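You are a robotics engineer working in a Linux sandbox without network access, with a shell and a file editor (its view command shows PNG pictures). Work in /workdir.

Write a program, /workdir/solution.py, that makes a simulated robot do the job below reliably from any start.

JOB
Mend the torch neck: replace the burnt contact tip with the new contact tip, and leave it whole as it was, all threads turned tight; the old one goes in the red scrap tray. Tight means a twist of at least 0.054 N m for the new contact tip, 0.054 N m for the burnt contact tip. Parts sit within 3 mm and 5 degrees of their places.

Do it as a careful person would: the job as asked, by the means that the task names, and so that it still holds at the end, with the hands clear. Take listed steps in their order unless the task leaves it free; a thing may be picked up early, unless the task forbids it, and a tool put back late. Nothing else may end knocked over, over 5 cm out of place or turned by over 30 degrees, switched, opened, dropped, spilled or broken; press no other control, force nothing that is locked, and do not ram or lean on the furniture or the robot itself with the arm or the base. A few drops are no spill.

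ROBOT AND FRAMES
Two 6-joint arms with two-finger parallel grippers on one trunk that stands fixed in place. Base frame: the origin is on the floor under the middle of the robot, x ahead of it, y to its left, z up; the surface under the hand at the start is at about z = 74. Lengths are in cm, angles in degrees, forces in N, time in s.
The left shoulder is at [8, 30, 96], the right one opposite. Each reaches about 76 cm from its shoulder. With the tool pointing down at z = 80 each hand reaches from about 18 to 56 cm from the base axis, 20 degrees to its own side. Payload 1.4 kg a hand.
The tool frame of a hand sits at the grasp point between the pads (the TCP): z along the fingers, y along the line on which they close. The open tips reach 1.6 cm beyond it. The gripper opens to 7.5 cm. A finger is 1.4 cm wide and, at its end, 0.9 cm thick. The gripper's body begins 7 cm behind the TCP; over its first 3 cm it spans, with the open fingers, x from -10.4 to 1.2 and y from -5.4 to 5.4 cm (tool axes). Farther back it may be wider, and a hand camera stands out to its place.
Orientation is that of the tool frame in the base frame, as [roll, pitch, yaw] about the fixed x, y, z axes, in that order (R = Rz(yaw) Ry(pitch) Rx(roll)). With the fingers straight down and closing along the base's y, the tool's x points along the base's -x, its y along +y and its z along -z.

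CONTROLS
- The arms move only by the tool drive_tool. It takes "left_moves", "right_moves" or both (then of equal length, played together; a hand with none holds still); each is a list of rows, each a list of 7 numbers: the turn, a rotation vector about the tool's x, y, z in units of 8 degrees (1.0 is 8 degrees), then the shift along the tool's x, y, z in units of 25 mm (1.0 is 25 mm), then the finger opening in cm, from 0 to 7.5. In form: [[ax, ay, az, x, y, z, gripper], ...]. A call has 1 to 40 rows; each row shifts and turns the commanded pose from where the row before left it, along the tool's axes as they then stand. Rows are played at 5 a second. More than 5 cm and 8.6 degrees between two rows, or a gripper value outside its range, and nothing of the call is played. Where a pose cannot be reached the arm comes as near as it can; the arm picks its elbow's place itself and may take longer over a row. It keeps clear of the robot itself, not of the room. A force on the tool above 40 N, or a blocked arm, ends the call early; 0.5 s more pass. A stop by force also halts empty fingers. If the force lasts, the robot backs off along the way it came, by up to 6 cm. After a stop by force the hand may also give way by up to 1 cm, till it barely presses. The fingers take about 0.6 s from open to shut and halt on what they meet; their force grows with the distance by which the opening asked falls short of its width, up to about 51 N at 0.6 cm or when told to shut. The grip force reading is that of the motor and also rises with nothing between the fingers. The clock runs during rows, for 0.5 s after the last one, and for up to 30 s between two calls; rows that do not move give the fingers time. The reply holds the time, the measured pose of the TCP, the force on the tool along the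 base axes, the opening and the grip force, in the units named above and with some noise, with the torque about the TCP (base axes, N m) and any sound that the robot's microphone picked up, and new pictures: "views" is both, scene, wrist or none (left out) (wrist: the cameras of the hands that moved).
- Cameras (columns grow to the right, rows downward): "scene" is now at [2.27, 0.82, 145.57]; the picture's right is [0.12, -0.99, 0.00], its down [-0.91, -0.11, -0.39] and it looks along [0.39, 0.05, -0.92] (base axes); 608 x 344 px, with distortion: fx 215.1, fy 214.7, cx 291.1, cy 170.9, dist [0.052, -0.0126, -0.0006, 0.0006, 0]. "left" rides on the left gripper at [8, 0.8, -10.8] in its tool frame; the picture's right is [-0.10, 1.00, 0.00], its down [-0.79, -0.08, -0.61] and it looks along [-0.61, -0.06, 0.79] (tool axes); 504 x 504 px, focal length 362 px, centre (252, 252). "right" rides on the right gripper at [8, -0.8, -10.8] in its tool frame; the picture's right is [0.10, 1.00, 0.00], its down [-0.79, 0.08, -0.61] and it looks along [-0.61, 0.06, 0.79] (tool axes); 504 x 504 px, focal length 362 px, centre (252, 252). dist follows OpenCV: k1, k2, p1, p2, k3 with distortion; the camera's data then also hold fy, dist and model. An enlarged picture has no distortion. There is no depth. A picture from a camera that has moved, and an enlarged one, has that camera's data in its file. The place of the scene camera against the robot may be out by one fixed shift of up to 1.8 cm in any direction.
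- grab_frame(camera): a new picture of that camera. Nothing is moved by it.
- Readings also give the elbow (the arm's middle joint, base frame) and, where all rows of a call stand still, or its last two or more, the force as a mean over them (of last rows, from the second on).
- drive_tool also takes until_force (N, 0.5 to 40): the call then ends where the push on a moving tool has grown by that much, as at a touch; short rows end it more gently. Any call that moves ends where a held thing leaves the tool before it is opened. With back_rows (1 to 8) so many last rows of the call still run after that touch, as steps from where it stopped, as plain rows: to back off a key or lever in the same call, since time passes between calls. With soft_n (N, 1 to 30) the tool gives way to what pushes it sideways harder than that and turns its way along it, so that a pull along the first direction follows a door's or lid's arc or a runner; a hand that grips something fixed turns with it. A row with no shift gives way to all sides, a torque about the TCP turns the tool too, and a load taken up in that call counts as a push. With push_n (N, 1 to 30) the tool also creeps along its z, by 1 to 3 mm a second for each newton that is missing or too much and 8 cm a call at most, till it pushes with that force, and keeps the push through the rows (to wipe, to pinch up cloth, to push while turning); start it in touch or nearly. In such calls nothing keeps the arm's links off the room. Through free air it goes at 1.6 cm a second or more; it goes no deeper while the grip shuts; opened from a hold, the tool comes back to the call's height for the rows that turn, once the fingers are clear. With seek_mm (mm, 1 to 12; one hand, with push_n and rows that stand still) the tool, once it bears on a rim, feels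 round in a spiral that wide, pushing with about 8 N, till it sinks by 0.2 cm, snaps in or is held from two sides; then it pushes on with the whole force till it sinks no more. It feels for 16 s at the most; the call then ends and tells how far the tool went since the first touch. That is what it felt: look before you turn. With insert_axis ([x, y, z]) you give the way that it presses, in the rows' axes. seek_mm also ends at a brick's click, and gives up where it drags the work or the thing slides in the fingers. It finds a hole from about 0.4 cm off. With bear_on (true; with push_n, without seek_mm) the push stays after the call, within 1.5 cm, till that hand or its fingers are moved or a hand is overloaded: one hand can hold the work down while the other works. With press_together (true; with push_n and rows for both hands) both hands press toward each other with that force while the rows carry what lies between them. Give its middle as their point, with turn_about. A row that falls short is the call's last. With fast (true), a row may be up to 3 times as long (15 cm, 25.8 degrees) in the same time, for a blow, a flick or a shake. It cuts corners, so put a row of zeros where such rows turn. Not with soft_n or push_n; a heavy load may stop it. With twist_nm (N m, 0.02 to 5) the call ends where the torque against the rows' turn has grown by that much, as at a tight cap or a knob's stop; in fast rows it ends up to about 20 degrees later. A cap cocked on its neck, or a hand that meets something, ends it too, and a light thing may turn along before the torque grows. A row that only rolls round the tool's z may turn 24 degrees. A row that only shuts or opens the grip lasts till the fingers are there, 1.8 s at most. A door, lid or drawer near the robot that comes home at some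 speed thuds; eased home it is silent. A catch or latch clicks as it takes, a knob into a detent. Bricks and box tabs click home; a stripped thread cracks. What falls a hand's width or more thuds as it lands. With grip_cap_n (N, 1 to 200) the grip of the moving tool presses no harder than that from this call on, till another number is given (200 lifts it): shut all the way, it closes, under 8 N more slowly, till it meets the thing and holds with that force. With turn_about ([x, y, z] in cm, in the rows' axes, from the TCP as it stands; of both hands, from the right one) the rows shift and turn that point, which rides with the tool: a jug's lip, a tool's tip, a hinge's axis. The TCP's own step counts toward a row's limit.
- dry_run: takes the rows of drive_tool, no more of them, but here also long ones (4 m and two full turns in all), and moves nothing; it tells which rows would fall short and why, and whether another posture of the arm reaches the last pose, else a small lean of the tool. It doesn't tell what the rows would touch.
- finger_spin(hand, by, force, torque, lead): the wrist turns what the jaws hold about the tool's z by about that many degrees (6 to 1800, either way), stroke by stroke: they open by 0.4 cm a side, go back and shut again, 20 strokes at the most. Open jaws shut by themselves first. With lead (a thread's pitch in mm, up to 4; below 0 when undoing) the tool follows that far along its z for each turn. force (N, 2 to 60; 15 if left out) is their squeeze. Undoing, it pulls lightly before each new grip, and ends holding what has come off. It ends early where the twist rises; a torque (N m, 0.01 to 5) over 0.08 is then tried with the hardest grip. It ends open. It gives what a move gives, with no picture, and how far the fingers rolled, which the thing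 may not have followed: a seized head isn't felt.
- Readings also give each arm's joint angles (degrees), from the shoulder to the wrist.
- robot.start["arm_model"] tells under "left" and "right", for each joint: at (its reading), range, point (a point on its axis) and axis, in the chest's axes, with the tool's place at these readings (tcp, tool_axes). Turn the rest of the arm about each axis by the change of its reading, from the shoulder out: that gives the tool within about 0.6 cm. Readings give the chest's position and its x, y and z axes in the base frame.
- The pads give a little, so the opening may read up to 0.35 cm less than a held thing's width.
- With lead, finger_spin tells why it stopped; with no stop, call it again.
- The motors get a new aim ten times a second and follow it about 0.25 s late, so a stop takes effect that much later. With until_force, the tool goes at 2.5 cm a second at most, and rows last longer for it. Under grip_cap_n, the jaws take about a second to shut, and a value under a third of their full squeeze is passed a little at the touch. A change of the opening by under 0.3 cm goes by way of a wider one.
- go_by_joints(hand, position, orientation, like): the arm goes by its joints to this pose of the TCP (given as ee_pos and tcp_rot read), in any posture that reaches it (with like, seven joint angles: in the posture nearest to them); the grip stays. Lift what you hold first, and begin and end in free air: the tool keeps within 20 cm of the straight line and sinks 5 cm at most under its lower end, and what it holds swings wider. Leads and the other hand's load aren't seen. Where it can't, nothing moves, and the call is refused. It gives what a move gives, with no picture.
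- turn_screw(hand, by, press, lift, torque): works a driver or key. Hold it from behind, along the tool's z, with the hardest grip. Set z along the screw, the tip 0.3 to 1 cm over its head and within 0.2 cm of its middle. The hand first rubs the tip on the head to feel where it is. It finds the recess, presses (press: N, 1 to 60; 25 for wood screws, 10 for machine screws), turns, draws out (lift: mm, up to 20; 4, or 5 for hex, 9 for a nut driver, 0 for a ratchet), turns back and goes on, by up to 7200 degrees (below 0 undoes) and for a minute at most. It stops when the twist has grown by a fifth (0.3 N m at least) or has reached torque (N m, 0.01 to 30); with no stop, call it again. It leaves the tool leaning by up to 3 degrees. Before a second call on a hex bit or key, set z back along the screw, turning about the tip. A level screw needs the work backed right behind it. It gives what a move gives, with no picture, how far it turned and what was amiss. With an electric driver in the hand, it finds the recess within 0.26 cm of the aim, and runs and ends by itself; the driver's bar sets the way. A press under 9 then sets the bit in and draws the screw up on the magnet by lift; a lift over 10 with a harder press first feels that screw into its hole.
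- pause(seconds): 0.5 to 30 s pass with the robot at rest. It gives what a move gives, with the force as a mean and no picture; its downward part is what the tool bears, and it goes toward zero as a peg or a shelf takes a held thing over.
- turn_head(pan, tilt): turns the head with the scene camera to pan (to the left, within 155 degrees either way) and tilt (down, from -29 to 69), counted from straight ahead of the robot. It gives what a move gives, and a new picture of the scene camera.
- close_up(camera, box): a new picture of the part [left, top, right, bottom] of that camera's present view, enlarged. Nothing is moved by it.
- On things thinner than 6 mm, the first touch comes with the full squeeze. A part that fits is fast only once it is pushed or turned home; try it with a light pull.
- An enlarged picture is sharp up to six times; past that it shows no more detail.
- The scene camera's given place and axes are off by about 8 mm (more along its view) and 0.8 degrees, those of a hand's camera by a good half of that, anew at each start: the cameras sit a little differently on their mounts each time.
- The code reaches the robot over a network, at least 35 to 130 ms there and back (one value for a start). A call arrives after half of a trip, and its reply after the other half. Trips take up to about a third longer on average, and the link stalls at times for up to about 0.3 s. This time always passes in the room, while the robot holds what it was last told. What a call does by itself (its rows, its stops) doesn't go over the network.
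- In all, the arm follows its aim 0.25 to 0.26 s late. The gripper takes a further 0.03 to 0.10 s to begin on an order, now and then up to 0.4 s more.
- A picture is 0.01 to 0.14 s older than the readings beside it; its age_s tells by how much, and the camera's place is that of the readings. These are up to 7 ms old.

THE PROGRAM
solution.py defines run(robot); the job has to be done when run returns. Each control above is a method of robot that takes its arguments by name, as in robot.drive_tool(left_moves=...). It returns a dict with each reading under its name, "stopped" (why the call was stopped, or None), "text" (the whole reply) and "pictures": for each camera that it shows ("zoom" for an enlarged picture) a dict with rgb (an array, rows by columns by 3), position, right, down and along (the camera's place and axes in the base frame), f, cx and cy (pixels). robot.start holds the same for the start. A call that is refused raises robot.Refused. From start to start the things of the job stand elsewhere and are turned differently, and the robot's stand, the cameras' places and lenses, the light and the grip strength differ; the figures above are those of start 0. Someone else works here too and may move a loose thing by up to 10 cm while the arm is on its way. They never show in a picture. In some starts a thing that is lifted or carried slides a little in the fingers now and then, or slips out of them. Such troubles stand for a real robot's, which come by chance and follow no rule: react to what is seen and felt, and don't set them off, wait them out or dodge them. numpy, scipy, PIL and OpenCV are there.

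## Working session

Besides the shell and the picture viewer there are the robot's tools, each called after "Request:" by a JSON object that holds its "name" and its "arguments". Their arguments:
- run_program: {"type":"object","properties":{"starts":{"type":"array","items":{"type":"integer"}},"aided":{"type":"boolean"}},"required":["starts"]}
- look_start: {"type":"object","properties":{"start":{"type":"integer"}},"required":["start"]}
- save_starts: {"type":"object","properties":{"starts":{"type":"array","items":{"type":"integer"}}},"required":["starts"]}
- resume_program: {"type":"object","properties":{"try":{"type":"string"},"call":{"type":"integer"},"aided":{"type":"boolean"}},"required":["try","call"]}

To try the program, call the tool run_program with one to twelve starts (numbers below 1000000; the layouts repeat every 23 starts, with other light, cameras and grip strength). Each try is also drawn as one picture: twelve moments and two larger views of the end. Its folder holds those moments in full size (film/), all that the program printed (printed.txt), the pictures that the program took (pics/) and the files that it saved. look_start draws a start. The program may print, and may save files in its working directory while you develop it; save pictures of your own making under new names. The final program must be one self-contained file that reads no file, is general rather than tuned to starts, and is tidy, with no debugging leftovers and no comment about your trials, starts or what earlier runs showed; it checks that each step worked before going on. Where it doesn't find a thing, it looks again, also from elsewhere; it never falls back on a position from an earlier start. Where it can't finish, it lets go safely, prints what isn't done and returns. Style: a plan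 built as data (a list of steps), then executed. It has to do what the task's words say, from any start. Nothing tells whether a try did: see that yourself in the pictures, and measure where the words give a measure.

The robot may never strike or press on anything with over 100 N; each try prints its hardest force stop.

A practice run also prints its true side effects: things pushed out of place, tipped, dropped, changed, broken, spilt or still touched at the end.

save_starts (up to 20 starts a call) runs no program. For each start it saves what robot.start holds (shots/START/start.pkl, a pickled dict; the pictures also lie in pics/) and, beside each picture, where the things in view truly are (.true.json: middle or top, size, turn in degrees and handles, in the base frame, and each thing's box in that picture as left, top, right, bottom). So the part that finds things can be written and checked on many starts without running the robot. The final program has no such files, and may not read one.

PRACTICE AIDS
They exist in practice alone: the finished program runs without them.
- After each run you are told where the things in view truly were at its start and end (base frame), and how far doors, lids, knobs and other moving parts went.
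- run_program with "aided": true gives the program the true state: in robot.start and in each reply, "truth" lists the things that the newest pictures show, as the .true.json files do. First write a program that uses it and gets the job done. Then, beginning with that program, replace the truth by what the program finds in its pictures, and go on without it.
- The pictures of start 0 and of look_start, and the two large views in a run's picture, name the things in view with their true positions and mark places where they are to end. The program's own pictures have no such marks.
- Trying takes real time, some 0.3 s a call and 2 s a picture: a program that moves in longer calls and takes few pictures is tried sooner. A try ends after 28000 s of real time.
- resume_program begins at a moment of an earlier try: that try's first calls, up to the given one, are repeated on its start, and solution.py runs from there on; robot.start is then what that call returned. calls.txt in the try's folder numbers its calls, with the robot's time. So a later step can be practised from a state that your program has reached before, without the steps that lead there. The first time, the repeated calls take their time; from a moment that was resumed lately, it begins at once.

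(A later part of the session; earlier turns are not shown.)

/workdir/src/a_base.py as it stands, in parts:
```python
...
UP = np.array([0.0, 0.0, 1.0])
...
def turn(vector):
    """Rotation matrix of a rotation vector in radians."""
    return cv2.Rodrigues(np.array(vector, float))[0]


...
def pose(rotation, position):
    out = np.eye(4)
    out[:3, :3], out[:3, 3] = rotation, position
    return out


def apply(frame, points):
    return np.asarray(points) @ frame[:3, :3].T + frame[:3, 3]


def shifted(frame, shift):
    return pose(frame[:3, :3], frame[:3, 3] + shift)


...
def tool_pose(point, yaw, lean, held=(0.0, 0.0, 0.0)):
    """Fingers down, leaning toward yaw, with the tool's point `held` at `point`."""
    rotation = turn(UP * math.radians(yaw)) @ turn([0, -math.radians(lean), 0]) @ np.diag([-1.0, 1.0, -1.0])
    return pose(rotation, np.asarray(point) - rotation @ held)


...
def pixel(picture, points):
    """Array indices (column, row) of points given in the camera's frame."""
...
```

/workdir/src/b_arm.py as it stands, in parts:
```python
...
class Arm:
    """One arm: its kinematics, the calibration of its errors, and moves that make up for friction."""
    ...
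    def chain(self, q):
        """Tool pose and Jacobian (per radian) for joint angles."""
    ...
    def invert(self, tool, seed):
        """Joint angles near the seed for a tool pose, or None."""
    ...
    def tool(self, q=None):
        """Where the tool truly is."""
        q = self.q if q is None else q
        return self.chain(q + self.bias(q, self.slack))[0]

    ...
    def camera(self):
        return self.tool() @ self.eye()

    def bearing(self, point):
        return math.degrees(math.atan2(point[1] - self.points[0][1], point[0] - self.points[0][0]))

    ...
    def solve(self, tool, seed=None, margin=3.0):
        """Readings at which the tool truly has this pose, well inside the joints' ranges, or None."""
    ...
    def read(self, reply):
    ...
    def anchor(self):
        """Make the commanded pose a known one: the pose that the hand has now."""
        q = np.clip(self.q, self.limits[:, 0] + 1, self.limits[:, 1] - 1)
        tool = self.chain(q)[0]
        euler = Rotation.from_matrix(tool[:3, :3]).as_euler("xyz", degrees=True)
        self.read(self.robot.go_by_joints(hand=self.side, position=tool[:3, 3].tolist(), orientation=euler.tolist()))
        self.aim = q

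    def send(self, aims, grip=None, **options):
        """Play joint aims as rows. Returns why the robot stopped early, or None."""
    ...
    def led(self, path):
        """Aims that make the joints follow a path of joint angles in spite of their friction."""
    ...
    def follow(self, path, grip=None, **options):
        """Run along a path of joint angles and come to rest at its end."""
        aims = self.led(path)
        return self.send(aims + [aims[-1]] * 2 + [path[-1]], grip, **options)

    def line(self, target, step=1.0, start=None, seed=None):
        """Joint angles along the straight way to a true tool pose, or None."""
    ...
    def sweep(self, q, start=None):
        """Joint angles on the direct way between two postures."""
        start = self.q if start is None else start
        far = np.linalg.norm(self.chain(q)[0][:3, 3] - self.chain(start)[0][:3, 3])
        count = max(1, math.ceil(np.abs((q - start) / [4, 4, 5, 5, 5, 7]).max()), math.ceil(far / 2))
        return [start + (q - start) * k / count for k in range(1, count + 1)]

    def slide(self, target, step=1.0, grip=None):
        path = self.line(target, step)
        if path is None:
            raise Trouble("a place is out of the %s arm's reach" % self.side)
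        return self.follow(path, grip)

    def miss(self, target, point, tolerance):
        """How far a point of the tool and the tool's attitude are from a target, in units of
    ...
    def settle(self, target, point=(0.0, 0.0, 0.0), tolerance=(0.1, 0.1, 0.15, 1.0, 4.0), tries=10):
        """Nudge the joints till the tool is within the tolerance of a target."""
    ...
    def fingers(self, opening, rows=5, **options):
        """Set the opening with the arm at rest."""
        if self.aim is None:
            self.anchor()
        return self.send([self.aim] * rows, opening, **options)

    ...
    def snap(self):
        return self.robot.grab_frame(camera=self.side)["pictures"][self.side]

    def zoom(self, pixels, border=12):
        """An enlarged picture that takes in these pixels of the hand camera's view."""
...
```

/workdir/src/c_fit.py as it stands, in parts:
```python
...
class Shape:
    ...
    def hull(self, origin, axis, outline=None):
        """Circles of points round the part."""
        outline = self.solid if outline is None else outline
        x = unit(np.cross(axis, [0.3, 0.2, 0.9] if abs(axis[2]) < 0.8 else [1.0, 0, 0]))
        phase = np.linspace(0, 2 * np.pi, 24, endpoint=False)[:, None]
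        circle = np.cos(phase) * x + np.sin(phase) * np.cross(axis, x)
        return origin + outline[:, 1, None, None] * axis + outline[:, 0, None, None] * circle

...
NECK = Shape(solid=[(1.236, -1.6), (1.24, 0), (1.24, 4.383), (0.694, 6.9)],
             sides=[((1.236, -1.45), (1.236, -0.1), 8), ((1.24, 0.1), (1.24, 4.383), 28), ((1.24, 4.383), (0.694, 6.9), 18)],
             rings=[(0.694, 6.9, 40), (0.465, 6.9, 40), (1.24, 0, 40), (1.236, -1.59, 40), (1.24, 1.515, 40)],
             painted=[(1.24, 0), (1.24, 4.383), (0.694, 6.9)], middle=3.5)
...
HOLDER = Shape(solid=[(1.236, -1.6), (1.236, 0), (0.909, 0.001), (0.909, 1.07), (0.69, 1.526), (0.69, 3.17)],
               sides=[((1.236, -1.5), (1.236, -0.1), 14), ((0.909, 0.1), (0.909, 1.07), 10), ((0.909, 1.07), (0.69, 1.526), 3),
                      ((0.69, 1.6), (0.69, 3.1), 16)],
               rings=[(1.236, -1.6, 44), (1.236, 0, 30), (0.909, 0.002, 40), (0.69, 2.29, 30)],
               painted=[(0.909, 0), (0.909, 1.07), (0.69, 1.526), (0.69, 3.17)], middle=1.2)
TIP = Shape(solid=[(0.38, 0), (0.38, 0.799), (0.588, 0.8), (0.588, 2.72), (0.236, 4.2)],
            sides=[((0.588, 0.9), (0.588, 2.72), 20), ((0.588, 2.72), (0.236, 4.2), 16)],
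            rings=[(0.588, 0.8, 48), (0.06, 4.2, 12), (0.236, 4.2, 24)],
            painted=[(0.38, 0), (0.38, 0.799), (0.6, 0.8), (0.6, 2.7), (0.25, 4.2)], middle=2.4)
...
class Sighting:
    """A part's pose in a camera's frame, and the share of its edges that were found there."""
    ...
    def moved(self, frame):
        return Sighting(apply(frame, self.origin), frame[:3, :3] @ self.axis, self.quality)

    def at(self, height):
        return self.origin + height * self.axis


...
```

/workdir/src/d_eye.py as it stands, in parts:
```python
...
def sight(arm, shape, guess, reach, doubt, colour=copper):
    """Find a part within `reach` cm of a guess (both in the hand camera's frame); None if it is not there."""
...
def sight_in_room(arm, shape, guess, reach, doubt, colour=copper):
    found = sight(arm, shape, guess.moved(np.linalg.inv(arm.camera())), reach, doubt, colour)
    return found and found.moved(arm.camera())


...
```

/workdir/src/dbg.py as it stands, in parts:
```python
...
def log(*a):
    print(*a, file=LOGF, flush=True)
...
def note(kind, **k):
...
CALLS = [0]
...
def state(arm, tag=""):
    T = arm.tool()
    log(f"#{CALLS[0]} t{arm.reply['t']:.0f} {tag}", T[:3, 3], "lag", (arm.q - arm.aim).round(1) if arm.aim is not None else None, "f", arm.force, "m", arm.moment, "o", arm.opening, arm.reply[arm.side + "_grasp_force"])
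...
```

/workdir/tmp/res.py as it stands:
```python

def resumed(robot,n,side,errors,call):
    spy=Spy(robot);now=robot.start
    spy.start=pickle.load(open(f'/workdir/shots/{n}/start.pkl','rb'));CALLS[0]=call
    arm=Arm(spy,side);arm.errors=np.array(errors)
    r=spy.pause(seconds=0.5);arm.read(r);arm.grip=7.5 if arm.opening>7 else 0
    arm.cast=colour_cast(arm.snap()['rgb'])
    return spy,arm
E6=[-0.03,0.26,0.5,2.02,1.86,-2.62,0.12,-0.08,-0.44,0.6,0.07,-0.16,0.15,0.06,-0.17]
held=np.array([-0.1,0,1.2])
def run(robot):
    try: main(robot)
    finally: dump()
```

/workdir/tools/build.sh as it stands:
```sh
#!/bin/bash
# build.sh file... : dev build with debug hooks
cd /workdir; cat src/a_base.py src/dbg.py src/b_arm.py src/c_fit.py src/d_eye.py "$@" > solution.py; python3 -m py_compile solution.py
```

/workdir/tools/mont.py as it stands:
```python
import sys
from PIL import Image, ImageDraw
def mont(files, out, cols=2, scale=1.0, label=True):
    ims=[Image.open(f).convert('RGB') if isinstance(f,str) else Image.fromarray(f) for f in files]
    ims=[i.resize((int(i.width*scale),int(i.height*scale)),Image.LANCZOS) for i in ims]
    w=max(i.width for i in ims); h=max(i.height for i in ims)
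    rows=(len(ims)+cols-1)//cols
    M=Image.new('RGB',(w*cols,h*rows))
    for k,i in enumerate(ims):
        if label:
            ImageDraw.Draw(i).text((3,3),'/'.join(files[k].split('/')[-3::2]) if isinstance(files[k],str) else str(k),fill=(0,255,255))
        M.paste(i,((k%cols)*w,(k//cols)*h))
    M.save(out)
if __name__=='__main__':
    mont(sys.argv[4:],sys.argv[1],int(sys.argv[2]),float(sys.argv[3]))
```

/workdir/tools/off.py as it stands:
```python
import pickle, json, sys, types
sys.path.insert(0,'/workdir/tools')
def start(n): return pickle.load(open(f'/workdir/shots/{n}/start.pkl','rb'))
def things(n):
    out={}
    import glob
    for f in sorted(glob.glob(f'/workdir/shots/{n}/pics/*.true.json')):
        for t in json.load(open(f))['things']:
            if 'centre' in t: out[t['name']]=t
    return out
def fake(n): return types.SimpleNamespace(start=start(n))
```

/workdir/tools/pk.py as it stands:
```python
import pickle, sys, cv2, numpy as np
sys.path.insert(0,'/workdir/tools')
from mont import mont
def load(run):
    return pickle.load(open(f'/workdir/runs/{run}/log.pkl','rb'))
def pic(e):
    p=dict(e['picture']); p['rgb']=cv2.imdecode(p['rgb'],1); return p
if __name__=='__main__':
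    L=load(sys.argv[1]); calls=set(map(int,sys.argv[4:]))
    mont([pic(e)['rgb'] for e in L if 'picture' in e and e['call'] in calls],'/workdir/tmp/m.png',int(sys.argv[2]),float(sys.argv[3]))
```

View /workdir/tmp/m.png

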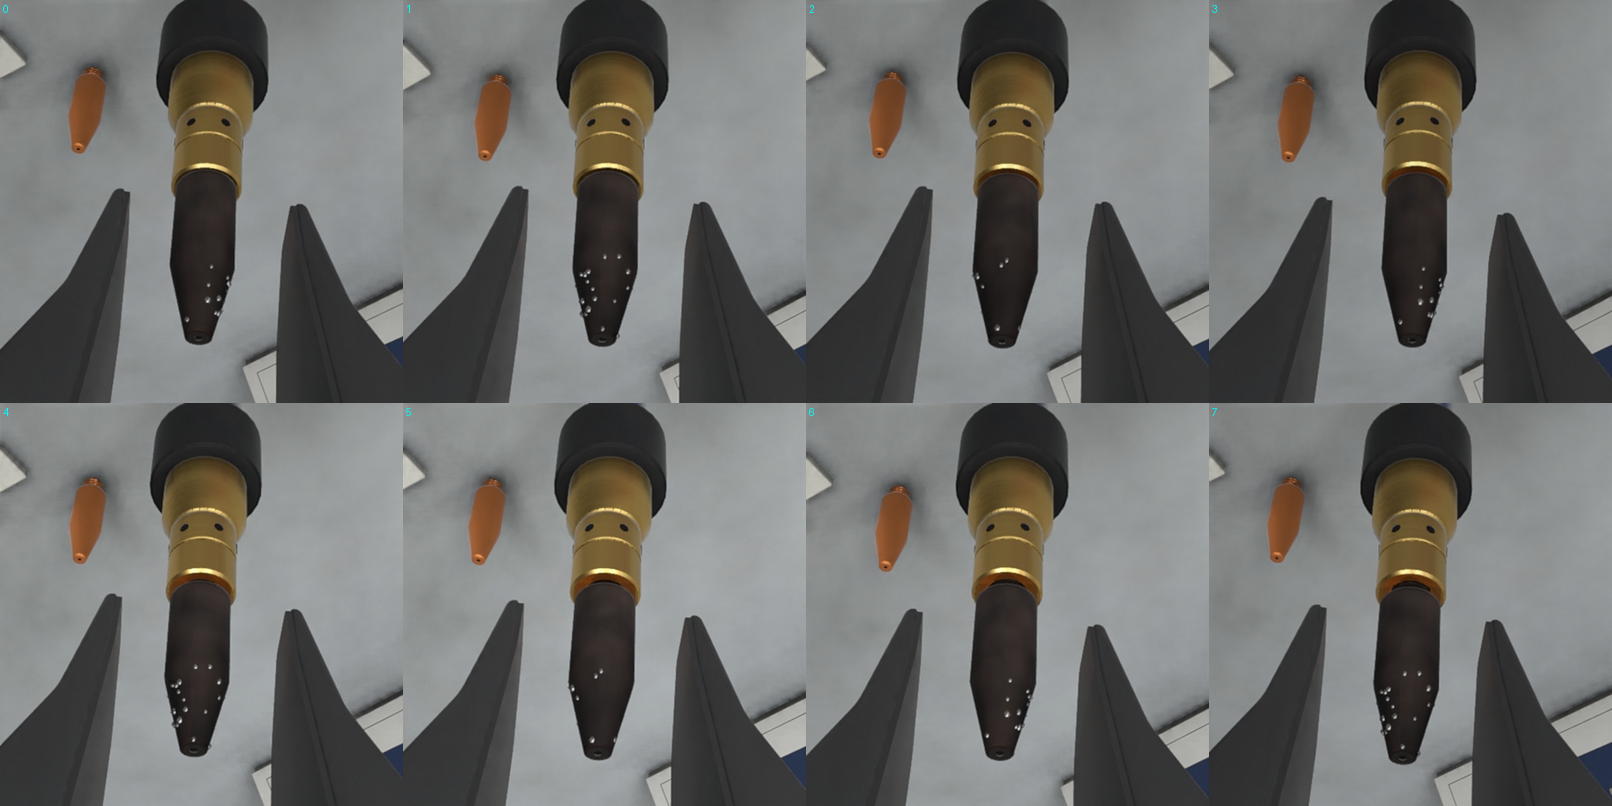

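```bash
cd /workdir && cat > tools/joints.py <<'E'
import sys
exec(open('/workdir/tools/off.py').read())
from pk import *
for f in 'a_base b_arm'.split(): exec(open(f'/workdir/src/{f}.py').read())
np.set_printoptions(precision=2,suppress=True,linewidth=200,sign=' ',floatmode='fixed')
def moves(run,n,side):
    arm=Arm(fake(n),side);L=load(run);T=None;out=[]
    for e in L:
        if e['kind']!='call': continue
        a=e['args'];q0=arm.q.copy();arm.read(e['reply'])
        if e['name']=='go_by_joints' and a['hand']==side:
            T=pose(Rotation.from_euler('xyz',a['orientation'],degrees=True).as_matrix(),a['position']);aim=arm.invert(T,arm.q)
        elif e['name']=='drive_tool' and side+'_moves' in a and T is not None:
            aims=[]
            for r in a[side+'_moves']:
                r=np.array(r);T=T@pose(turn(np.radians(r[:3]*8)),r[3:6]*2.5);aim=arm.invert(T,aim);aims.append(aim)
            out.append((e['call'],q0,np.array(aims),arm.q.copy(),e['reply']))
    return out
E
cat > tmp/j1.py <<'E'
exec(open('tools/joints.py').read())
for c,q0,A,q,r in moves('012_start6',6,'right'):
    if len(A)==4 and np.abs(A[0]-A[-1]).max()>.05 and c>100:
        way=np.sign(np.round(A[0]-A[-1],2))
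        print(c,'want',(A[-1]-q0)*np.abs(way),'moved',q-q0,'trail',(A[0]-q)*way)
    elif len(A)>10: print(c,'long',len(A),'lastdir',(A[-4]-A[-5]),'end-goal',q-A[-1],'lead',A[-2]-A[-1])
E
python3 tmp/j1.py | sed 's/ 0.00/    ./g; s/-0.00/    ./g' | head -70
```

```text
79 long 12 lastdir [ 0.12  0.09 -0.90  1.58  1.47  6.71] end-goal [-0.05  0.25  0.45  0.03  0.03  0.05] lead [ 0.40  1.70 -0.95  1.10  1.05  1.00]
99 long 21 lastdir [-0.03  0.40 -0.66  1.38 -0.71 -5.10] end-goal [ 0.01  0.26     . -0.19  0.24 -0.11] lead [-0.40  1.70 -0.95  1.10 -1.05 -0.84]
101 long 23 lastdir [ 0.04  0.47 -0.78  1.64  0.86  6.12] end-goal [-0.17  0.52 -0.27  0.52  0.03 -0.19] lead [ 0.40  1.70 -0.95  1.10  1.05  0.80]
102 want [ 0.45 -0.37     .     .     .  1.63] moved [ 0.12 -0.02 -0.08  0.07 -0.03  1.38] trail [ 0.73  2.05     .     .     .  1.05]
103 want [ 0.29     .     .     .     .  0.77] moved [ 0.13  0.05  0.04 -0.03 -0.04  0.54] trail [ 0.68     .     .     .     .  1.14]
104 want [    . -0.37     .     . -0.30 -0.24] moved [-0.01 -0.26  0.06 -0.04 -0.49 -0.52] trail [    .  1.93     .     .  0.86  0.56]
108 long 28 lastdir [-0.03  0.40 -0.66  1.38 -0.71 -5.10] end-goal [-0.13  0.14  0.07 -0.11  0.34 -0.01] lead [-0.40  1.70 -0.95  1.10 -0.98 -0.73]
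110 long 23 lastdir [ 0.04  0.47 -0.78  1.64  0.86  6.12] end-goal [-0.24  0.22  0.16  0.17  0.03 -0.21] lead [ 0.59  1.70 -0.95  1.10  1.05  1.00]
111 want [ 0.51 -0.34     .     .     .  1.93] moved [ 0.23 -0.03 -0.04     . -0.02  1.67] trail [ 0.87  2.18     .     .     .  1.26]
112 want [ 0.25     .     .     .     .  0.64] moved [ 0.06     .  0.04  0.01 -0.04  0.56] trail [ 0.89     .     .     .     .  1.18]
113 want [    .     . -0.44     . -0.59 -2.36] moved [-0.16 -0.01 -0.31 -0.07 -0.84 -2.52] trail [    .     .  1.08     .  0.72  0.57]
117 long 27 lastdir [-0.03  0.40 -0.66  1.38 -0.71 -5.10] end-goal [-0.20  0.25 -0.19  0.27  0.19 -0.30] lead [-0.40  1.70 -1.00  1.10 -0.88 -0.67]
119 long 23 lastdir [ 0.04  0.47 -0.78  1.64  0.86  6.12] end-goal [-0.36  0.42 -0.19  0.36 -0.06 -0.21] lead [ 0.72  1.70 -1.00  1.10  1.05  1.13]
120 want [ 0.62 -0.32     .     .     .  1.17] moved [ 0.46 -0.09  0.04  0.02  0.08  1.21] trail [ 0.89  2.21     .     .     .  1.09]
121 want [    .     .     .     . -0.30  0.90] moved [-0.19  0.02  0.02 -0.04 -0.50  0.72] trail [    .     .     .     .  0.67  1.30]
122 want [    .     .     .     .  0.18     .] moved [-0.09 -0.01  0.06 -0.07 -0.01 -0.09] trail [    .     .     .     .  1.25     .]
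123 want [    . -0.32     .     .     . -0.67] moved [-0.11 -0.43 -0.03  0.03  0.03 -1.17] trail [    .  1.97     .     .     .  0.16]
127 long 27 lastdir [-0.03  0.40 -0.66  1.38 -0.71 -5.10] end-goal [-0.14  0.03 -0.16  0.08 -0.39  0.11] lead [-0.40  1.70 -1.00  1.10 -0.79 -0.46]
129 long 23 lastdir [ 0.04  0.47 -0.78  1.64  0.86  6.12] end-goal [-0.35  0.42 -0.33  0.49 -0.08 -0.31] lead [ 0.72  1.70 -1.00  1.10  1.17  1.19]
130 want [ 0.59     .     .     .     .  1.61] moved [ 0.39     .  0.02  0.01  0.03  1.74] trail [ 0.93     .     .     .     .  1.06]
131 want [ 0.22     .     .     .     .     .] moved [-0.05  0.01 -0.04  0.02 -0.01 -0.05] trail [ 0.99     .     .     .     .     .]
132 want [ 0.26     .     .     .     .     .] moved [ 0.01  0.01 -0.02  0.01     .  0.01] trail [ 0.97     .     .     .     .     .]
133 want [ 0.25     .     .     .     .     .] moved [-0.04  0.02 -0.05  0.03 -0.01 -0.04] trail [ 1.01     .     .     .     .     .]
134 want [ 0.29     .     .     .     .     .] moved [    . -0.02  0.04 -0.03 -0.02 -0.10] trail [ 1.00     .     .     .     .     .]
135 want [ 0.28     .     .     .     .     .] moved [-0.01 -0.01  0.03 -0.03     . -0.01] trail [ 1.01     .     .     .     .     .]
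136 want [ 0.29     .     .     .     .     .] moved [-0.01  0.01 -0.04  0.01 -0.02 -0.11] trail [ 1.02     .     .     .     .     .]
137 want [ 0.30     .     .     .     .     .] moved [ 0.01     . -0.05  0.05     .  0.01] trail [ 1.01     .     .     .     .     .]
138 want [ 0.29     .     .     .     .     .] moved [ 0.01  0.01 -0.02  0.01     .  0.01] trail [ 0.99     .     .     .     .     .]
139 want [ 0.27     .     .     .     .     .] moved [ 0.03     .  0.02 -0.04 -0.01 -0.07] trail [ 0.97     .     .     .     .     .]
143 long 27 lastdir [-0.03  0.40 -0.66  1.38 -0.71 -5.10] end-goal [-0.16  0.62 -0.70  0.54  0.12 -0.12] lead [-0.40  1.70 -1.00  1.10 -0.79 -0.46]
145 long 23 lastdir [ 0.04  0.47 -0.78  1.64  0.86  6.12] end-goal [-0.59  0.56 -0.55  0.59 -0.09 -0.63] lead [ 0.72  1.70 -1.00  1.10  1.17  1.14]
146 want [ 0.86     .     .     .     .  1.34] moved [ 0.40  0.07 -0.12  0.06 -0.02  1.17] trail [ 1.18     .     .     .     .  1.31]
147 want [ 0.45     .     .     .     .     .] moved [ 0.08 -0.15  0.25 -0.23  0.04 -0.05] trail [ 1.09     .     .     .     .     .]
148 want [ 0.39     .     .     .     .     .] moved [ 0.02  0.08 -0.15  0.15  0.03 -0.07] trail [ 1.10     .     .     .     .     .]
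149 want [ 0.39     .     .     .     .     .] moved [-0.06     . -0.02  0.01 -0.01 -0.06] trail [ 1.17     .     .     .     .     .]
150 want [ 0.45     .     .     .     .     .] moved [-0.01  0.02 -0.05  0.03     . -0.01] trail [ 1.18     .     .     .     .     .]
151 want [ 0.46     .     .     .     .     .] moved [ 0.02 -0.06  0.08 -0.13 -0.06 -0.10] trail [ 1.16     .     .     .     .     .]
152 want [ 0.43     .     .     .     . -0.31] moved [ 0.02  0.03 -0.03  0.03 -0.04 -0.75] trail [ 1.13     .     .     .     .  0.02]
153 want [ 0.39     .     .     .     .  0.47] moved [-0.04     . -0.02  0.02  0.03  0.44] trail [ 1.16     .     .     .     .  1.23]
154 want [ 0.45     .     .     .     .     .] moved [-0.02  0.01 -0.03  0.02     . -0.02] trail [ 1.19     .     .     .     .     .]
155 want [ 0.47     .     .     .     .     .] moved [ 0.01  0.01 -0.01 -0.01 -0.02 -0.09] trail [ 1.18     .     .     .     .     .]
159 long 27 lastdir [-0.03  0.40 -0.66  1.38 -0.71 -5.10] end-goal [-0.05  0.69 -0.76  0.45 -0.07  0.08] lead [-0.40  1.70 -1.00  1.10 -0.79 -0.40]
161 long 23 lastdir [ 0.04  0.47 -0.78  1.64  0.86  6.12] end-goal [-0.52  0.68 -0.69  0.54  0.02 -0.29] lead [ 0.72  1.70 -1.00  1.10  1.17  1.22]
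162 want [ 0.88     .     .     .     .     .] moved [ 0.35 -0.03 -0.01  0.10  0.02 -0.13] trail [ 1.25     .     .     .     .     .]
163 want [ 0.52     .     .     .     .  0.68] moved [-0.12  0.04 -0.47  0.07 -0.05  0.19] trail [ 1.36     .     .     .     .  1.71]
164 want [ 0.60     .     .  0.50     .  0.77] moved [ 0.01  0.04 -0.05  1.32 -0.09  0.69] trail [ 1.31     .     .  0.28     .  1.49]
165 want [ 0.56     .     . -0.79     .     .] moved [ 0.01  0.01 -0.13 -0.47  0.04 -0.13] trail [ 1.27     .     .  1.42     .     .]
166 want [ 0.52     .     .     .     .  1.10] moved [ 0.03 -0.09  0.09 -0.03  0.07  1.18] trail [ 1.21     .     .     .     .  1.36]
167 want [ 0.52     .     .     .     .     .] moved [-0.04  0.02 -0.07  0.05 -0.01 -0.04] trail [ 1.27     .     .     .     .     .]
168 want [ 0.55     .     .     .     .     .] moved [ 0.01  0.03 -0.07  0.04     .  0.01] trail [ 1.27     .     .     .     .     .]
169 want [ 0.55     .     .     .     .     .] moved [ 0.07     . -0.02  0.02     . -0.03] trail [ 1.19     .     .     .     .     .]
170 want [ 0.47     .     .     .     .     .] moved [ 0.01     . -0.03  0.01 -0.01 -0.09] trail [ 1.18     .     .     .     .     .]
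171 want [ 0.46     .     .     .     .     .] moved [-0.01 -0.03  0.07 -0.04     . -0.01] trail [ 1.19     .     .     .     .     .]
175 long 27 lastdir [-0.03  0.40 -0.66  1.38 -0.71 -5.10] end-goal [-0.21  0.82 -1.52  1.23 -0.16 -0.19] lead [-0.40  1.70 -1.00  0.77 -0.79 -0.40]
177 long 23 lastdir [ 0.04  0.47 -0.78  1.64  0.86  6.12] end-goal [-0.73  0.59 -0.54  0.26  0.01 -0.35] lead [ 0.72  1.70 -1.00  0.77  1.17  1.41]
178 want [ 1.12     .     .     .     . -0.69] moved [ 0.36  0.03  0.06 -0.09  0.03 -1.11] trail [ 1.49     .     .     .     . -0.02]
179 want [ 0.78     .     .     .     .  0.37] moved [ 0.19 -0.10  0.09 -0.08 -0.01  0.46] trail [ 1.31     .     .     .     .  1.32]
180 want [ 0.58     .     .     .     .     .] moved [    .  0.06 -0.15  0.14  0.01 -0.18] trail [ 1.30     .     .     .     .     .]
181 want [ 0.60     .     .     .     .     .] moved [ 0.01     . -0.03  0.01 -0.02 -0.09] trail [ 1.31     .     .     .     .     .]
182 want [ 0.58     .     .     .     .     .] moved [-0.01  0.01 -0.04  0.01 -0.02 -0.11] trail [ 1.31     .     .     .     .     .]
183 want [ 0.59     .     .     .     .     .] moved [-0.04  0.01  0.01  0.01 -0.01 -0.33] trail [ 1.35     .     .     .     .     .]
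184 want [ 0.63     .     .     .     .  0.30] moved [    .     . -0.04  0.01     .  0.28] trail [ 1.35     .     .     .     .  1.40]
185 want [ 0.64     .     .     .     .     .] moved [ 0.04     . -0.02  0.01 -0.01 -0.06] trail [ 1.31     .     .     .     .     .]
186 want [ 0.60     .     .     .     . -0.22] moved [ 0.04     .     . -0.03  0.07 -0.36] trail [ 1.28     .     .     .     .  0.26]
187 want [ 0.60     .     .     .     .     .] moved [    . -0.03  0.02 -0.01 -0.02 -0.10] trail [ 1.32     .     .     .     .     .]
```

```bash
cd /workdir && cat > tmp/j2.py <<'E'
exec(open('tools/joints.py').read())
L=load('012_start6')
for share in (0,0.5,1):
    arm=Arm(fake(6),'right');T=None;print('share',share)
    for e in L:
        if e['kind']!='call': continue
        a=e['args'];arm.read(e['reply'])
        if e['name']=='go_by_joints':
            T=pose(Rotation.from_euler('xyz',a['orientation'],degrees=True).as_matrix(),a['position']);aim=arm.invert(T,arm.q)
        elif e['name']=='drive_tool':
            for r in a['right_moves']:
                r=np.array(r);w=np.radians(r[:3]*8);T=T@pose(turn(w),turn(w*share)@r[3:6]*2.5);aim=arm.invert(T,aim)
            if len(a['right_moves'])==23: print(e['call'],arm.q-aim, arm.chain(arm.q)[0][:3,3]-T[:3,3])
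E
python3 tmp/j2.py; grep -n "^10[0-9] " runs/012_start6/calls.txt | head -3
```

```text
share 0
101 [-0.17  0.52 -0.27  0.52  0.03 -0.19] [-0.08 -0.19 -0.26]
110 [-0.24  0.22  0.16  0.17  0.03 -0.21] [-0.09 -0.25 -0.24]
119 [-0.36  0.42 -0.19  0.36 -0.06 -0.21] [-0.00 -0.28 -0.22]
129 [-0.35  0.42 -0.33  0.49 -0.08 -0.31] [ 0.01 -0.27 -0.16]
145 [-0.59  0.56 -0.55  0.59 -0.09 -0.63] [ 0.11 -0.43 -0.16]
161 [-0.52  0.68 -0.69  0.54  0.02 -0.29] [ 0.19 -0.36 -0.18]
177 [-0.73  0.59 -0.54  0.26  0.01 -0.35] [ 0.30 -0.48 -0.17]
share 0.5
101 [-0.11  0.76 -0.54  0.56  0.04 -0.13] [-0.01 -0.11 -0.30]
110 [-0.09  0.71 -0.40  0.27  0.06 -0.06] [ 0.04 -0.07 -0.32]
119 [-0.18  1.06 -0.89  0.46 -0.03 -0.04] [ 0.18 -0.06 -0.34]
129 [-0.13  1.36 -1.38  0.64 -0.04 -0.09] [ 0.29  0.03 -0.33]
145 [-0.32  1.74 -1.91  0.82 -0.04 -0.36] [ 0.47 -0.06 -0.35]
161 [-0.20  2.10 -2.34  0.83  0.07  0.03] [ 0.62  0.08 -0.40]
177 [-0.36  2.19 -2.38  0.57  0.08  0.02] [ 0.79  0.02 -0.43]
share 1
101 [-0.04  0.99 -0.80  0.61  0.05 -0.06] [ 0.05 -0.03 -0.34]
110 [ 0.06  1.19 -0.95  0.36  0.08  0.09] [ 0.18  0.10 -0.40]
119 [-0.00  1.69 -1.58  0.55  0.00  0.14] [ 0.36  0.16 -0.46]
129 [ 0.10  2.28 -2.41  0.79  0.01  0.15] [ 0.57  0.33 -0.49]
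145 [-0.03  2.90 -3.23  1.04  0.01 -0.07] [ 0.82  0.31 -0.54]
161 [ 0.15  3.49 -3.94  1.11  0.14  0.37] [ 1.05  0.53 -0.62]
177 [ 0.03  3.76 -4.16  0.85  0.15  0.41] [ 1.28  0.53 -0.69]
100:100 141.9 s drive_tool
101:101 147.2 s drive_tool
102:102 148.5 s drive_tool
```

```bash
cd /workdir && cat > tmp/j2.py <<'E'
exec(open('tools/joints.py').read())
L=load('012_start6')
for dec in (2,3,4):
    arm=Arm(fake(6),'right');T=None;print('dec',dec)
    for e in L:
        if e['kind']!='call': continue
        a=e['args'];arm.read(e['reply'])
        if e['name']=='go_by_joints':
            T=pose(Rotation.from_euler('xyz',a['orientation'],degrees=True).as_matrix(),a['position']);aim=arm.invert(T,arm.q)
        elif e['name']=='drive_tool':
            for r in a['right_moves']:
                r=np.round(r,dec);w=np.radians(r[:3]*8);T=T@pose(turn(w),r[3:6]*2.5);aim=arm.invert(T,aim)
            if len(a['right_moves'])==23: print(e['call'],arm.q-aim, arm.chain(arm.q)[0][:3,3]-T[:3,3])
for e in L:
    if e['kind']=='call' and e['call'] in (108,110): print(np.array(e['args']['right_moves'])[[0,1,2,10,-5,-4,-3,-1]]*100)
E
python3 tmp/j2.py; sed -n 74,82p runs/012_start6/calls.txt
```

```text
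dec 2
101 [-0.22  0.91 -0.96  1.29  0.36 -0.49] [-0.06 -0.34 -0.25]
110 [-0.32  0.67 -0.80  1.51  0.64 -0.36] [-0.13 -0.54 -0.17]
119 [-0.48  0.93 -1.54  2.19  0.78 -0.25] [-0.01 -0.65 -0.03]
129 [-0.49  0.32 -0.89  1.80  1.09 -0.07] [-0.05 -0.78  0.11]
145 [-0.90  0.01 -0.44  1.50  1.19 -0.49] [ 0.01 -1.13  0.12]
161 [-1.10 -0.53  0.38  0.86  1.09 -0.38] [-0.00 -1.27  0.15]
177 [-1.45 -1.02  1.16 -0.11  1.10 -0.40] [ 0.17 -1.48  0.17]
dec 3
101 [-0.20  0.50 -0.24  0.49 -0.00 -0.24] [-0.08 -0.20 -0.26]
110 [-0.27  0.15  0.28  0.07 -0.02 -0.29] [-0.10 -0.27 -0.24]
119 [-0.41  0.34 -0.07  0.25 -0.15 -0.31] [-0.00 -0.30 -0.22]
129 [-0.42  0.39 -0.29  0.40 -0.19 -0.42] [ 0.02 -0.28 -0.16]
145 [-0.69  0.54 -0.55  0.55 -0.24 -0.75] [ 0.13 -0.45 -0.15]
161 [-0.64  0.68 -0.69  0.48 -0.19 -0.46] [ 0.21 -0.38 -0.17]
177 [-0.87  0.59 -0.56  0.21 -0.24 -0.56] [ 0.33 -0.51 -0.16]
dec 4
101 [-0.17  0.52 -0.26  0.52  0.03 -0.19] [-0.08 -0.19 -0.26]
110 [-0.24  0.22  0.16  0.17  0.03 -0.21] [-0.09 -0.25 -0.24]
119 [-0.36  0.42 -0.19  0.36 -0.06 -0.21] [-0.00 -0.28 -0.22]
129 [-0.35  0.42 -0.34  0.49 -0.08 -0.31] [ 0.01 -0.27 -0.16]
145 [-0.59  0.56 -0.56  0.59 -0.09 -0.63] [ 0.11 -0.43 -0.16]
161 [-0.52  0.69 -0.70  0.55  0.02 -0.28] [ 0.19 -0.36 -0.18]
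177 [-0.73  0.59 -0.56  0.27  0.01 -0.34] [ 0.30 -0.48 -0.17]
[[-24.41  -2.49 -46.51   8.06   8.82 -20.31   0.00]
 [-24.27  -3.91 -46.74   6.88   9.61 -19.98   0.00]
 [-15.11   0.01 -57.01  -8.03  -6.88   1.13   0.00]
 [-16.12   0.49 -60.56   0.32  -1.52  -0.37   0.00]
 [-16.00   0.40 -59.76   0.34  -1.42  -0.03   0.00]
 [-15.98   0.41 -59.72   0.35  -1.42  -0.00   0.00]
 [ -0.00   0.00  -0.00  -0.00   0.00   0.00   0.00]
 [ 23.81  -1.71  -1.79 -12.99  -2.89 -28.26   0.00]]
[[ 49.60  -4.73  87.15  12.82 -19.50 -38.98 300.00]
 [ 18.19  -1.31  69.06  -6.97   6.90   1.74 300.00]
 [ 17.69  -1.34  67.68  -8.76  10.04   2.35 300.00]
 [ 22.01  22.29  72.48  21.36   0.22   5.60 300.00]
 [ 19.37  -1.22  72.67  -0.98   1.69   0.59 300.00]
 [ 19.37  -1.22  72.69  -0.98   1.68   0.61 300.00]
 [ -0.00   0.00   0.00   0.00  -0.00   0.00 300.00]
 [-24.27   0.92  -0.62 -15.55   2.26 -28.96 300.00]]
74 108.1 s drive_tool
75 108.2 s close_up
76 109.3 s pause
77 109.3 s grab_frame
78 110.1 s go_by_joints
79 113.1 s drive_tool
80 115.5 s drive_tool
81 116.9 s drive_tool
82 118.2 s drive_tool
```

```bash
cd /workdir
cat >> tmp/res.py <<'E'
def arc(arm,N,h0,h1,y0,y1,step=5):
    n=int(abs(y1-y0)/step+.5);q=arm.q;path=[]
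    for k in range(1,n+1):
        q=arm.solve(tool_pose(N+(h0+(h1-h0)*k/n)*UP,y0+(y1-y0)*k/n,15,held),q);path.append(q)
    return path
def view(arm,N,up=.5):
    p=arm.zoom(pixel(arm.robot.start['pictures'][arm.side],apply(np.linalg.inv(arm.camera()),NECK.hull(N+up*UP,UP).reshape(-1,3))),3)
    note('view',arm=arm,picture=p,neck=N)
def hz(arm,N): return apply(arm.tool(),held)-N
E
cat > tmp/e8.py <<'E'
def main(robot):
    robot,arm=resumed(robot,6,'right',E6,189);arm.grip=3
    N=np.array([44.19,-13.72,84.41]);az=arm.bearing(N)
    h=4.55;tol=(.15,.2,.2,1.5,5)
    for k in range(7,24):
        arm.anchor()
        c=CALLS[0];arm.settle(tool_pose(N+h*UP,az-60,15,held),held,tol)
        arm.fingers(0,4);h0=hz(arm,N);log(k,'nudges',CALLS[0]-c-1,'shut',h0,arm.opening)
        arm.follow(arc(arm,N,h0[2],h0[2]+.04,az-60,az+60));h1=hz(arm,N);G=arm.tool()
        path=arm.line(shifted(G,.6*UP),.3);arm.send(arm.led(path)+arm.led(path)[-1:]);h2=hz(arm,N);log('  turned',h1,'pulled',h2,arm.force)
        if h2[2]-h0[2]>.4:
            view(arm,N);arm.slide(shifted(G,1.5*UP),.3);state(arm,'up');view(arm,N,1.5)
            if hz(arm,N)[2]-h0[2]>1: break
        arm.send([arm.solve(G,arm.q)]);
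        arm.fingers(3.0,3);log('  open',hz(arm,N))
        if k%3==0:view(arm,N)
        h+=.04
        arm.follow(arc(arm,N,h,h,az+60,az-60,6));log('  back',hz(arm,N))
    arm.slide(shifted(arm.tool(),3*UP),.5);state(arm,'up');view(arm,N,3)
E
tools/build.sh tmp/res.py tmp/e8.py
```

```text
(no output)
```

Request:
{"name": "resume_program", "arguments": {"try": "012_start6", "call": 189, "aided": true}}

```text
start 6: the program ran to its end; ended at 410 s after 50 calls; force stops 0; side effects: tn tip burnt is still touched; picture: runs/013_start6/film.png
truly, at the start (base frame, cm): new contact tip middle [49.4, -21.4, 76.1], turned 2.0 degrees; gas nozzle middle [44.9, -13.0, 87.9], turned -90.0 degrees; red scrap tray top [34.4, 6.0, 74.4], turned 90.0 degrees; yellow plug middle [37.0, 40.5, 74.7], turned 0.0 degrees; blue plug middle [44.8, 40.1, 74.7], turned 0.0 degrees; red plug middle [40.9, 42.7, 74.7], turned 0.0 degrees; black plug middle [33.1, 42.1, 74.7], turned 0.0 degrees; green plug middle [29.2, 39.7, 74.7], turned 0.0 degrees; red scrap tray middle [34.4, 6.0, 75.4], turned -90.0 degrees; leaflet middle [74.3, -3.8, 87.3], turned -74.0 degrees
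truly, at the end (base frame, cm): new contact tip middle [49.4, -21.4, 76.1], turned 2.0 degrees; gas nozzle middle [36.7, -19.3, 77.4], turned -90.0 degrees; burnt contact tip middle [44.9, -13.0, 94.0], turned -87.0 degrees; red scrap tray top [34.4, 6.0, 74.4], turned 90.0 degrees; yellow plug middle [37.0, 40.5, 74.7], turned 0.0 degrees; blue plug middle [44.8, 40.1, 74.7], turned 0.0 degrees; red plug middle [40.9, 42.7, 74.7], turned 0.0 degrees; black plug middle [33.1, 42.1, 74.7], turned 0.0 degrees; green plug middle [29.2, 39.7, 74.7], turned 0.0 degrees; red scrap tray middle [34.4, 6.0, 75.4], turned -90.0 degrees; leaflet middle [74.3, -3.8, 87.3], turned -74.0 degrees
```

```bash
cd /workdir && cat > tools/views.py <<'E'
import sys,glob;sys.path.insert(0,'/workdir/tools')
from pk import *
run=sys.argv[1] if sys.argv[1]!='last' else sorted(glob.glob('/workdir/runs/*'))[-1].split('/')[-1]
L=load(run);kinds=sys.argv[2].split(',')
E=[e for e in L if e['kind'] in kinds and 'picture' in e]
if len(sys.argv)>5: E=eval('E['+sys.argv[5]+']')
print([e['call'] for e in E])
mont([pic(e)['rgb'] for e in E],'/workdir/tmp/m.png',int(sys.argv[3]),float(sys.argv[4]))
E
cut -c1-170 runs/013_start6/log.txt; python3 tools/views.py last view 4 0.7
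```

```text
7 nudges 4 shut [-0.07  0.02  4.66] 1.01
  turned [-0.03  0.05  4.72] pulled [-0.08  0.02  4.85] [-0.9  1.  -9.8]
  open [0.   0.01 4.73]
  back [-0.2  -0.44  4.31]
8 nudges 1 shut [-0.04  0.01  4.54] 1.06
  turned [0.02 0.05 4.57] pulled [-0.06 -0.01  4.73] [ -0.2   0.3 -10. ]
  open [0.04 0.03 4.6 ]
  back [-0.15 -0.41  4.28]
9 nudges 1 shut [ 0.03 -0.05  4.69] 0.94
  turned [0.02 0.17 4.73] pulled [-0.06  0.12  4.86] [-1.5  0.8 -8.7]
  open [0.02 0.12 4.75]
#218 view neck=[ 44.19 -13.72  84.41] opening=2.99 t=368.2
  back [-0.16 -0.37  4.34]
10 nudges 3 shut [-0.07  0.02  4.47] 1.01
  turned [-0.03 -0.01  4.52] pulled [-0.03 -0.04  4.66] [-0.9  1.  -8.3]
  open [-0.01 -0.06  4.53]
  back [-0.03 -0.28  4.56]
11 nudges 1 shut [ 0.03 -0.05  4.57] 1.05
  turned [0.04 0.18 4.62] pulled [0.11 0.19 5.2 ] [-0.3 -0.2 -1.5]
#235 view neck=[ 44.19 -13.72  84.41] opening=1.05 t=405.7
#236 t408 up [ 44.21 -13.94  91.57] lag [ 0.1  0.2 -0.1  0.1  0.  -0. ] f [ 0.8 -0.7 -0.5] m [-0.01 -0.03 -0.01] o 1.05 53.4
#237 view neck=[ 44.19 -13.72  84.41] opening=1.05 t=407.8
#238 t410 up [ 44.26 -13.91  94.7 ] lag [-0.   0.  -0.3  0.2 -0.  -0. ] f [1.8 0.1 1.1] m [-0.01  0.   -0.01] o 1.05 53.3
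#239 view neck=[ 44.19 -13.72  84.41] opening=1.05 t=410.3
[218, 235, 237, 239]
```

View /workdir/tmp/m.png

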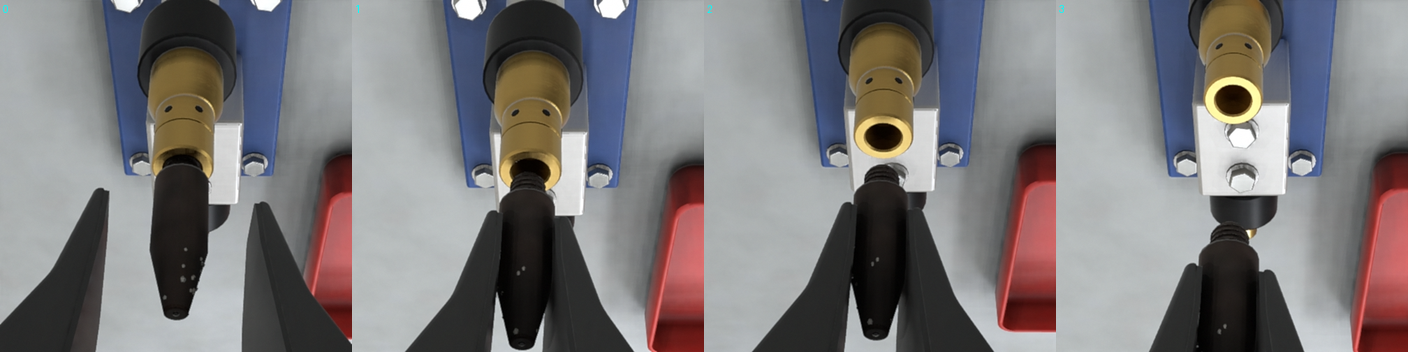

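```bash
cd /workdir
cat > tmp/e9.py <<'E'
def main(robot):
    robot,arm=resumed(robot,6,'right',E6,239)
    N=np.array([44.19,-13.72,84.41]);az=arm.bearing(N)
    arm.follow(arm.sweep(arm.solve(tool_pose(N+12*UP,az,15,held))))
    view(arm,N,-1)
    tray=np.array([33.7,5.3,74.4]);a2=arm.bearing(tray)
    arm.follow(arm.sweep(arm.solve(tool_pose(tray+21*UP,a2,15,held))))
    arm.slide(tool_pose(tray+2.6*UP,a2,15,held),1.2);state(arm,'tray')
    note('view',arm=arm,picture=arm.snap())
    arm.fingers(3.0,4)
    arm.slide(tool_pose(tray+21*UP,a2,15,held),1.5,7.5)
    note('view',arm=arm,picture=arm.snap())
    P=np.array([48.7,-22.1,74]);a3=arm.bearing(P)
    arm.follow(arm.sweep(arm.solve(tool_pose(P+20*UP,a3,15,held))))
    arm.slide(tool_pose(P+7*UP,a3,15,held),1.5)
    s=sight_in_room(arm,TIP,Sighting(P,UP,0),2,1);P=s.at(2)-2*UP
    arm.anchor()
    arm.slide(tool_pose(P+1.9*UP,a3,15,held),.6,4.0)
    for i in range(3):
        s=sight_in_room(arm,TIP,Sighting(P,UP,0),.8,1);P=s.at(2)-2*UP
        G=tool_pose(P+1.9*UP,a3,15,held)
        if np.abs(arm.miss(G,held,(.12,.06,.15,1,4))[0]).max()<1:break
        arm.settle(G,held,(.1,.05,.12,1,4))
    s=sight(arm,TIP,s.moved(np.linalg.inv(arm.camera())),.8,10)
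    arm.fingers(2,3);arm.fingers(0,4);state(arm,'shut')
    s=sight(arm,TIP,s,.8,10)
    arm.slide(shifted(arm.tool(),4*UP),.7);state(arm,'lift')
    s=sight(arm,TIP,s,.8,10)
    arm.slide(shifted(arm.tool(),13*UP),1.5)
    arm.follow(arm.sweep(arm.solve(tool_pose(N+7*UP,az+60,15,held))))
    s=sight(arm,TIP,s,.8,10)
    sight_in_room(arm,HOLDER,Sighting(N,UP,0),.8,2,brass)
    view(arm,N,1.5)
E
tools/build.sh tmp/res.py tmp/e9.py
```

```text
(no output)
```

Request:
{"name": "resume_program", "arguments": {"try": "013_start6", "call": 239, "aided": true}}

```text
start 6: the program ran to its end; ended at 457 s after 29 calls; force stops 0; side effects: tn tip is still touched; picture: runs/014_start6/film.png
truly, at the start (base frame, cm): new contact tip middle [49.4, -21.4, 76.1], turned 2.0 degrees; gas nozzle middle [44.9, -13.0, 87.9], turned -90.0 degrees; red scrap tray top [34.4, 6.0, 74.4], turned 90.0 degrees; yellow plug middle [37.0, 40.5, 74.7], turned 0.0 degrees; blue plug middle [44.8, 40.1, 74.7], turned 0.0 degrees; red plug middle [40.9, 42.7, 74.7], turned 0.0 degrees; black plug middle [33.1, 42.1, 74.7], turned 0.0 degrees; green plug middle [29.2, 39.7, 74.7], turned 0.0 degrees; red scrap tray middle [34.4, 6.0, 75.4], turned -90.0 degrees; leaflet middle [74.3, -3.8, 87.3], turned -74.0 degrees
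truly, at the end (base frame, cm): new contact tip middle [44.7, -13.2, 91.6], turned 74.0 degrees; gas nozzle middle [36.7, -19.3, 77.4], turned -90.0 degrees; burnt contact tip middle [37.4, 8.5, 75.0], turned 5.0 degrees; red scrap tray top [33.9, 6.2, 74.4], turned 90.0 degrees; yellow plug middle [37.0, 40.5, 74.7], turned 0.0 degrees; blue plug middle [44.8, 40.1, 74.7], turned 0.0 degrees; red plug middle [40.9, 42.7, 74.7], turned 0.0 degrees; black plug middle [33.1, 42.1, 74.7], turned 0.0 degrees; green plug middle [29.2, 39.7, 74.7], turned 0.0 degrees; red scrap tray middle [33.9, 6.2, 75.4], turned -90.0 degrees; leaflet middle [74.3, -3.8, 87.3], turned -74.0 degrees
```

```bash
cd /workdir && cut -c1-170 runs/014_start6/log.txt; python3 tools/views.py last view,sight 4 0.8
```

```text
#244 view neck=[ 44.19 -13.72  84.41] opening=1.05 t=414.9
#246 t423 tray [33.2   4.85 77.71] lag [ 0.1  0.3  0.5 -0.4  0.1  0.6] f [-0.8  1.  -0.8] m [ 0.01 -0.01  0.  ] o 1.05 53.3
#247 view opening=1.05 t=422.9
#250 view opening=7.49 t=428.4
#254 t436 sight TIP q0.74 s0.93 room [ 48.44 -22.13  74.1 ] [-0.2  0.1] tool [1.67 0.05 7.67] [-14.1   0.1]
#257 t441 sight TIP q0.78 s0.92 room [ 48.39 -22.26  74.01] [0.1 0. ] tool [ 0.36 -0.01  3.  ] [-14.5  -0.1]
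#258 t441 sight TIP q0.78 s0.92 room [ 48.4  -22.25  74.01] [0.2 0.1] tool [ 0.35 -0.01  3.01] [-14.6  -0.1]
#260 t445 shut [ 47.98 -22.34  77.02] lag [ 0.   0.3 -0.3  0.4  0.2  0.2] f [0.3 0.9 0. ] m [-0.02  0.02  0.02] o 1.07 52.8
#261 t445 sight TIP q0.72 s0.89 room [ 48.47 -22.24  74.03] [-0.7  0.2] tool [0.26 0.02 3.01] [-13.8   0.1]
#262 t448 lift [ 47.68 -22.39  80.5 ] lag [ 0.   0.5  0.4 -0.2 -0.1 -0.1] f [-0.1  0.  -0.4] m [0.01 0.02 0.01] o 1.07 53.3
#263 t448 sight TIP q0.81 s0.87 room [ 48.14 -22.28  77.51] [0.1 0.2] tool [0.26 0.03 3.02] [-13.8   0. ]
#266 t455 sight TIP q0.73 s0.88 room [ 44.09 -13.94  89.39] [ 0.4 -0.4] tool [0.26 0.03 3.04] [-14.1   0. ]
#267 t455 sight HOLDER q0.77 s0.88 room [ 44.3  -13.91  84.49] [-0.1  0.3] tool [ 1.44 -0.22  7.8 ] [-14.7   0.6]
#268 view neck=[ 44.19 -13.72  84.41] opening=1.07 t=455.0
[244, 247, 250, 254, 257, 258, 261, 263, 266, 267, 268]
```

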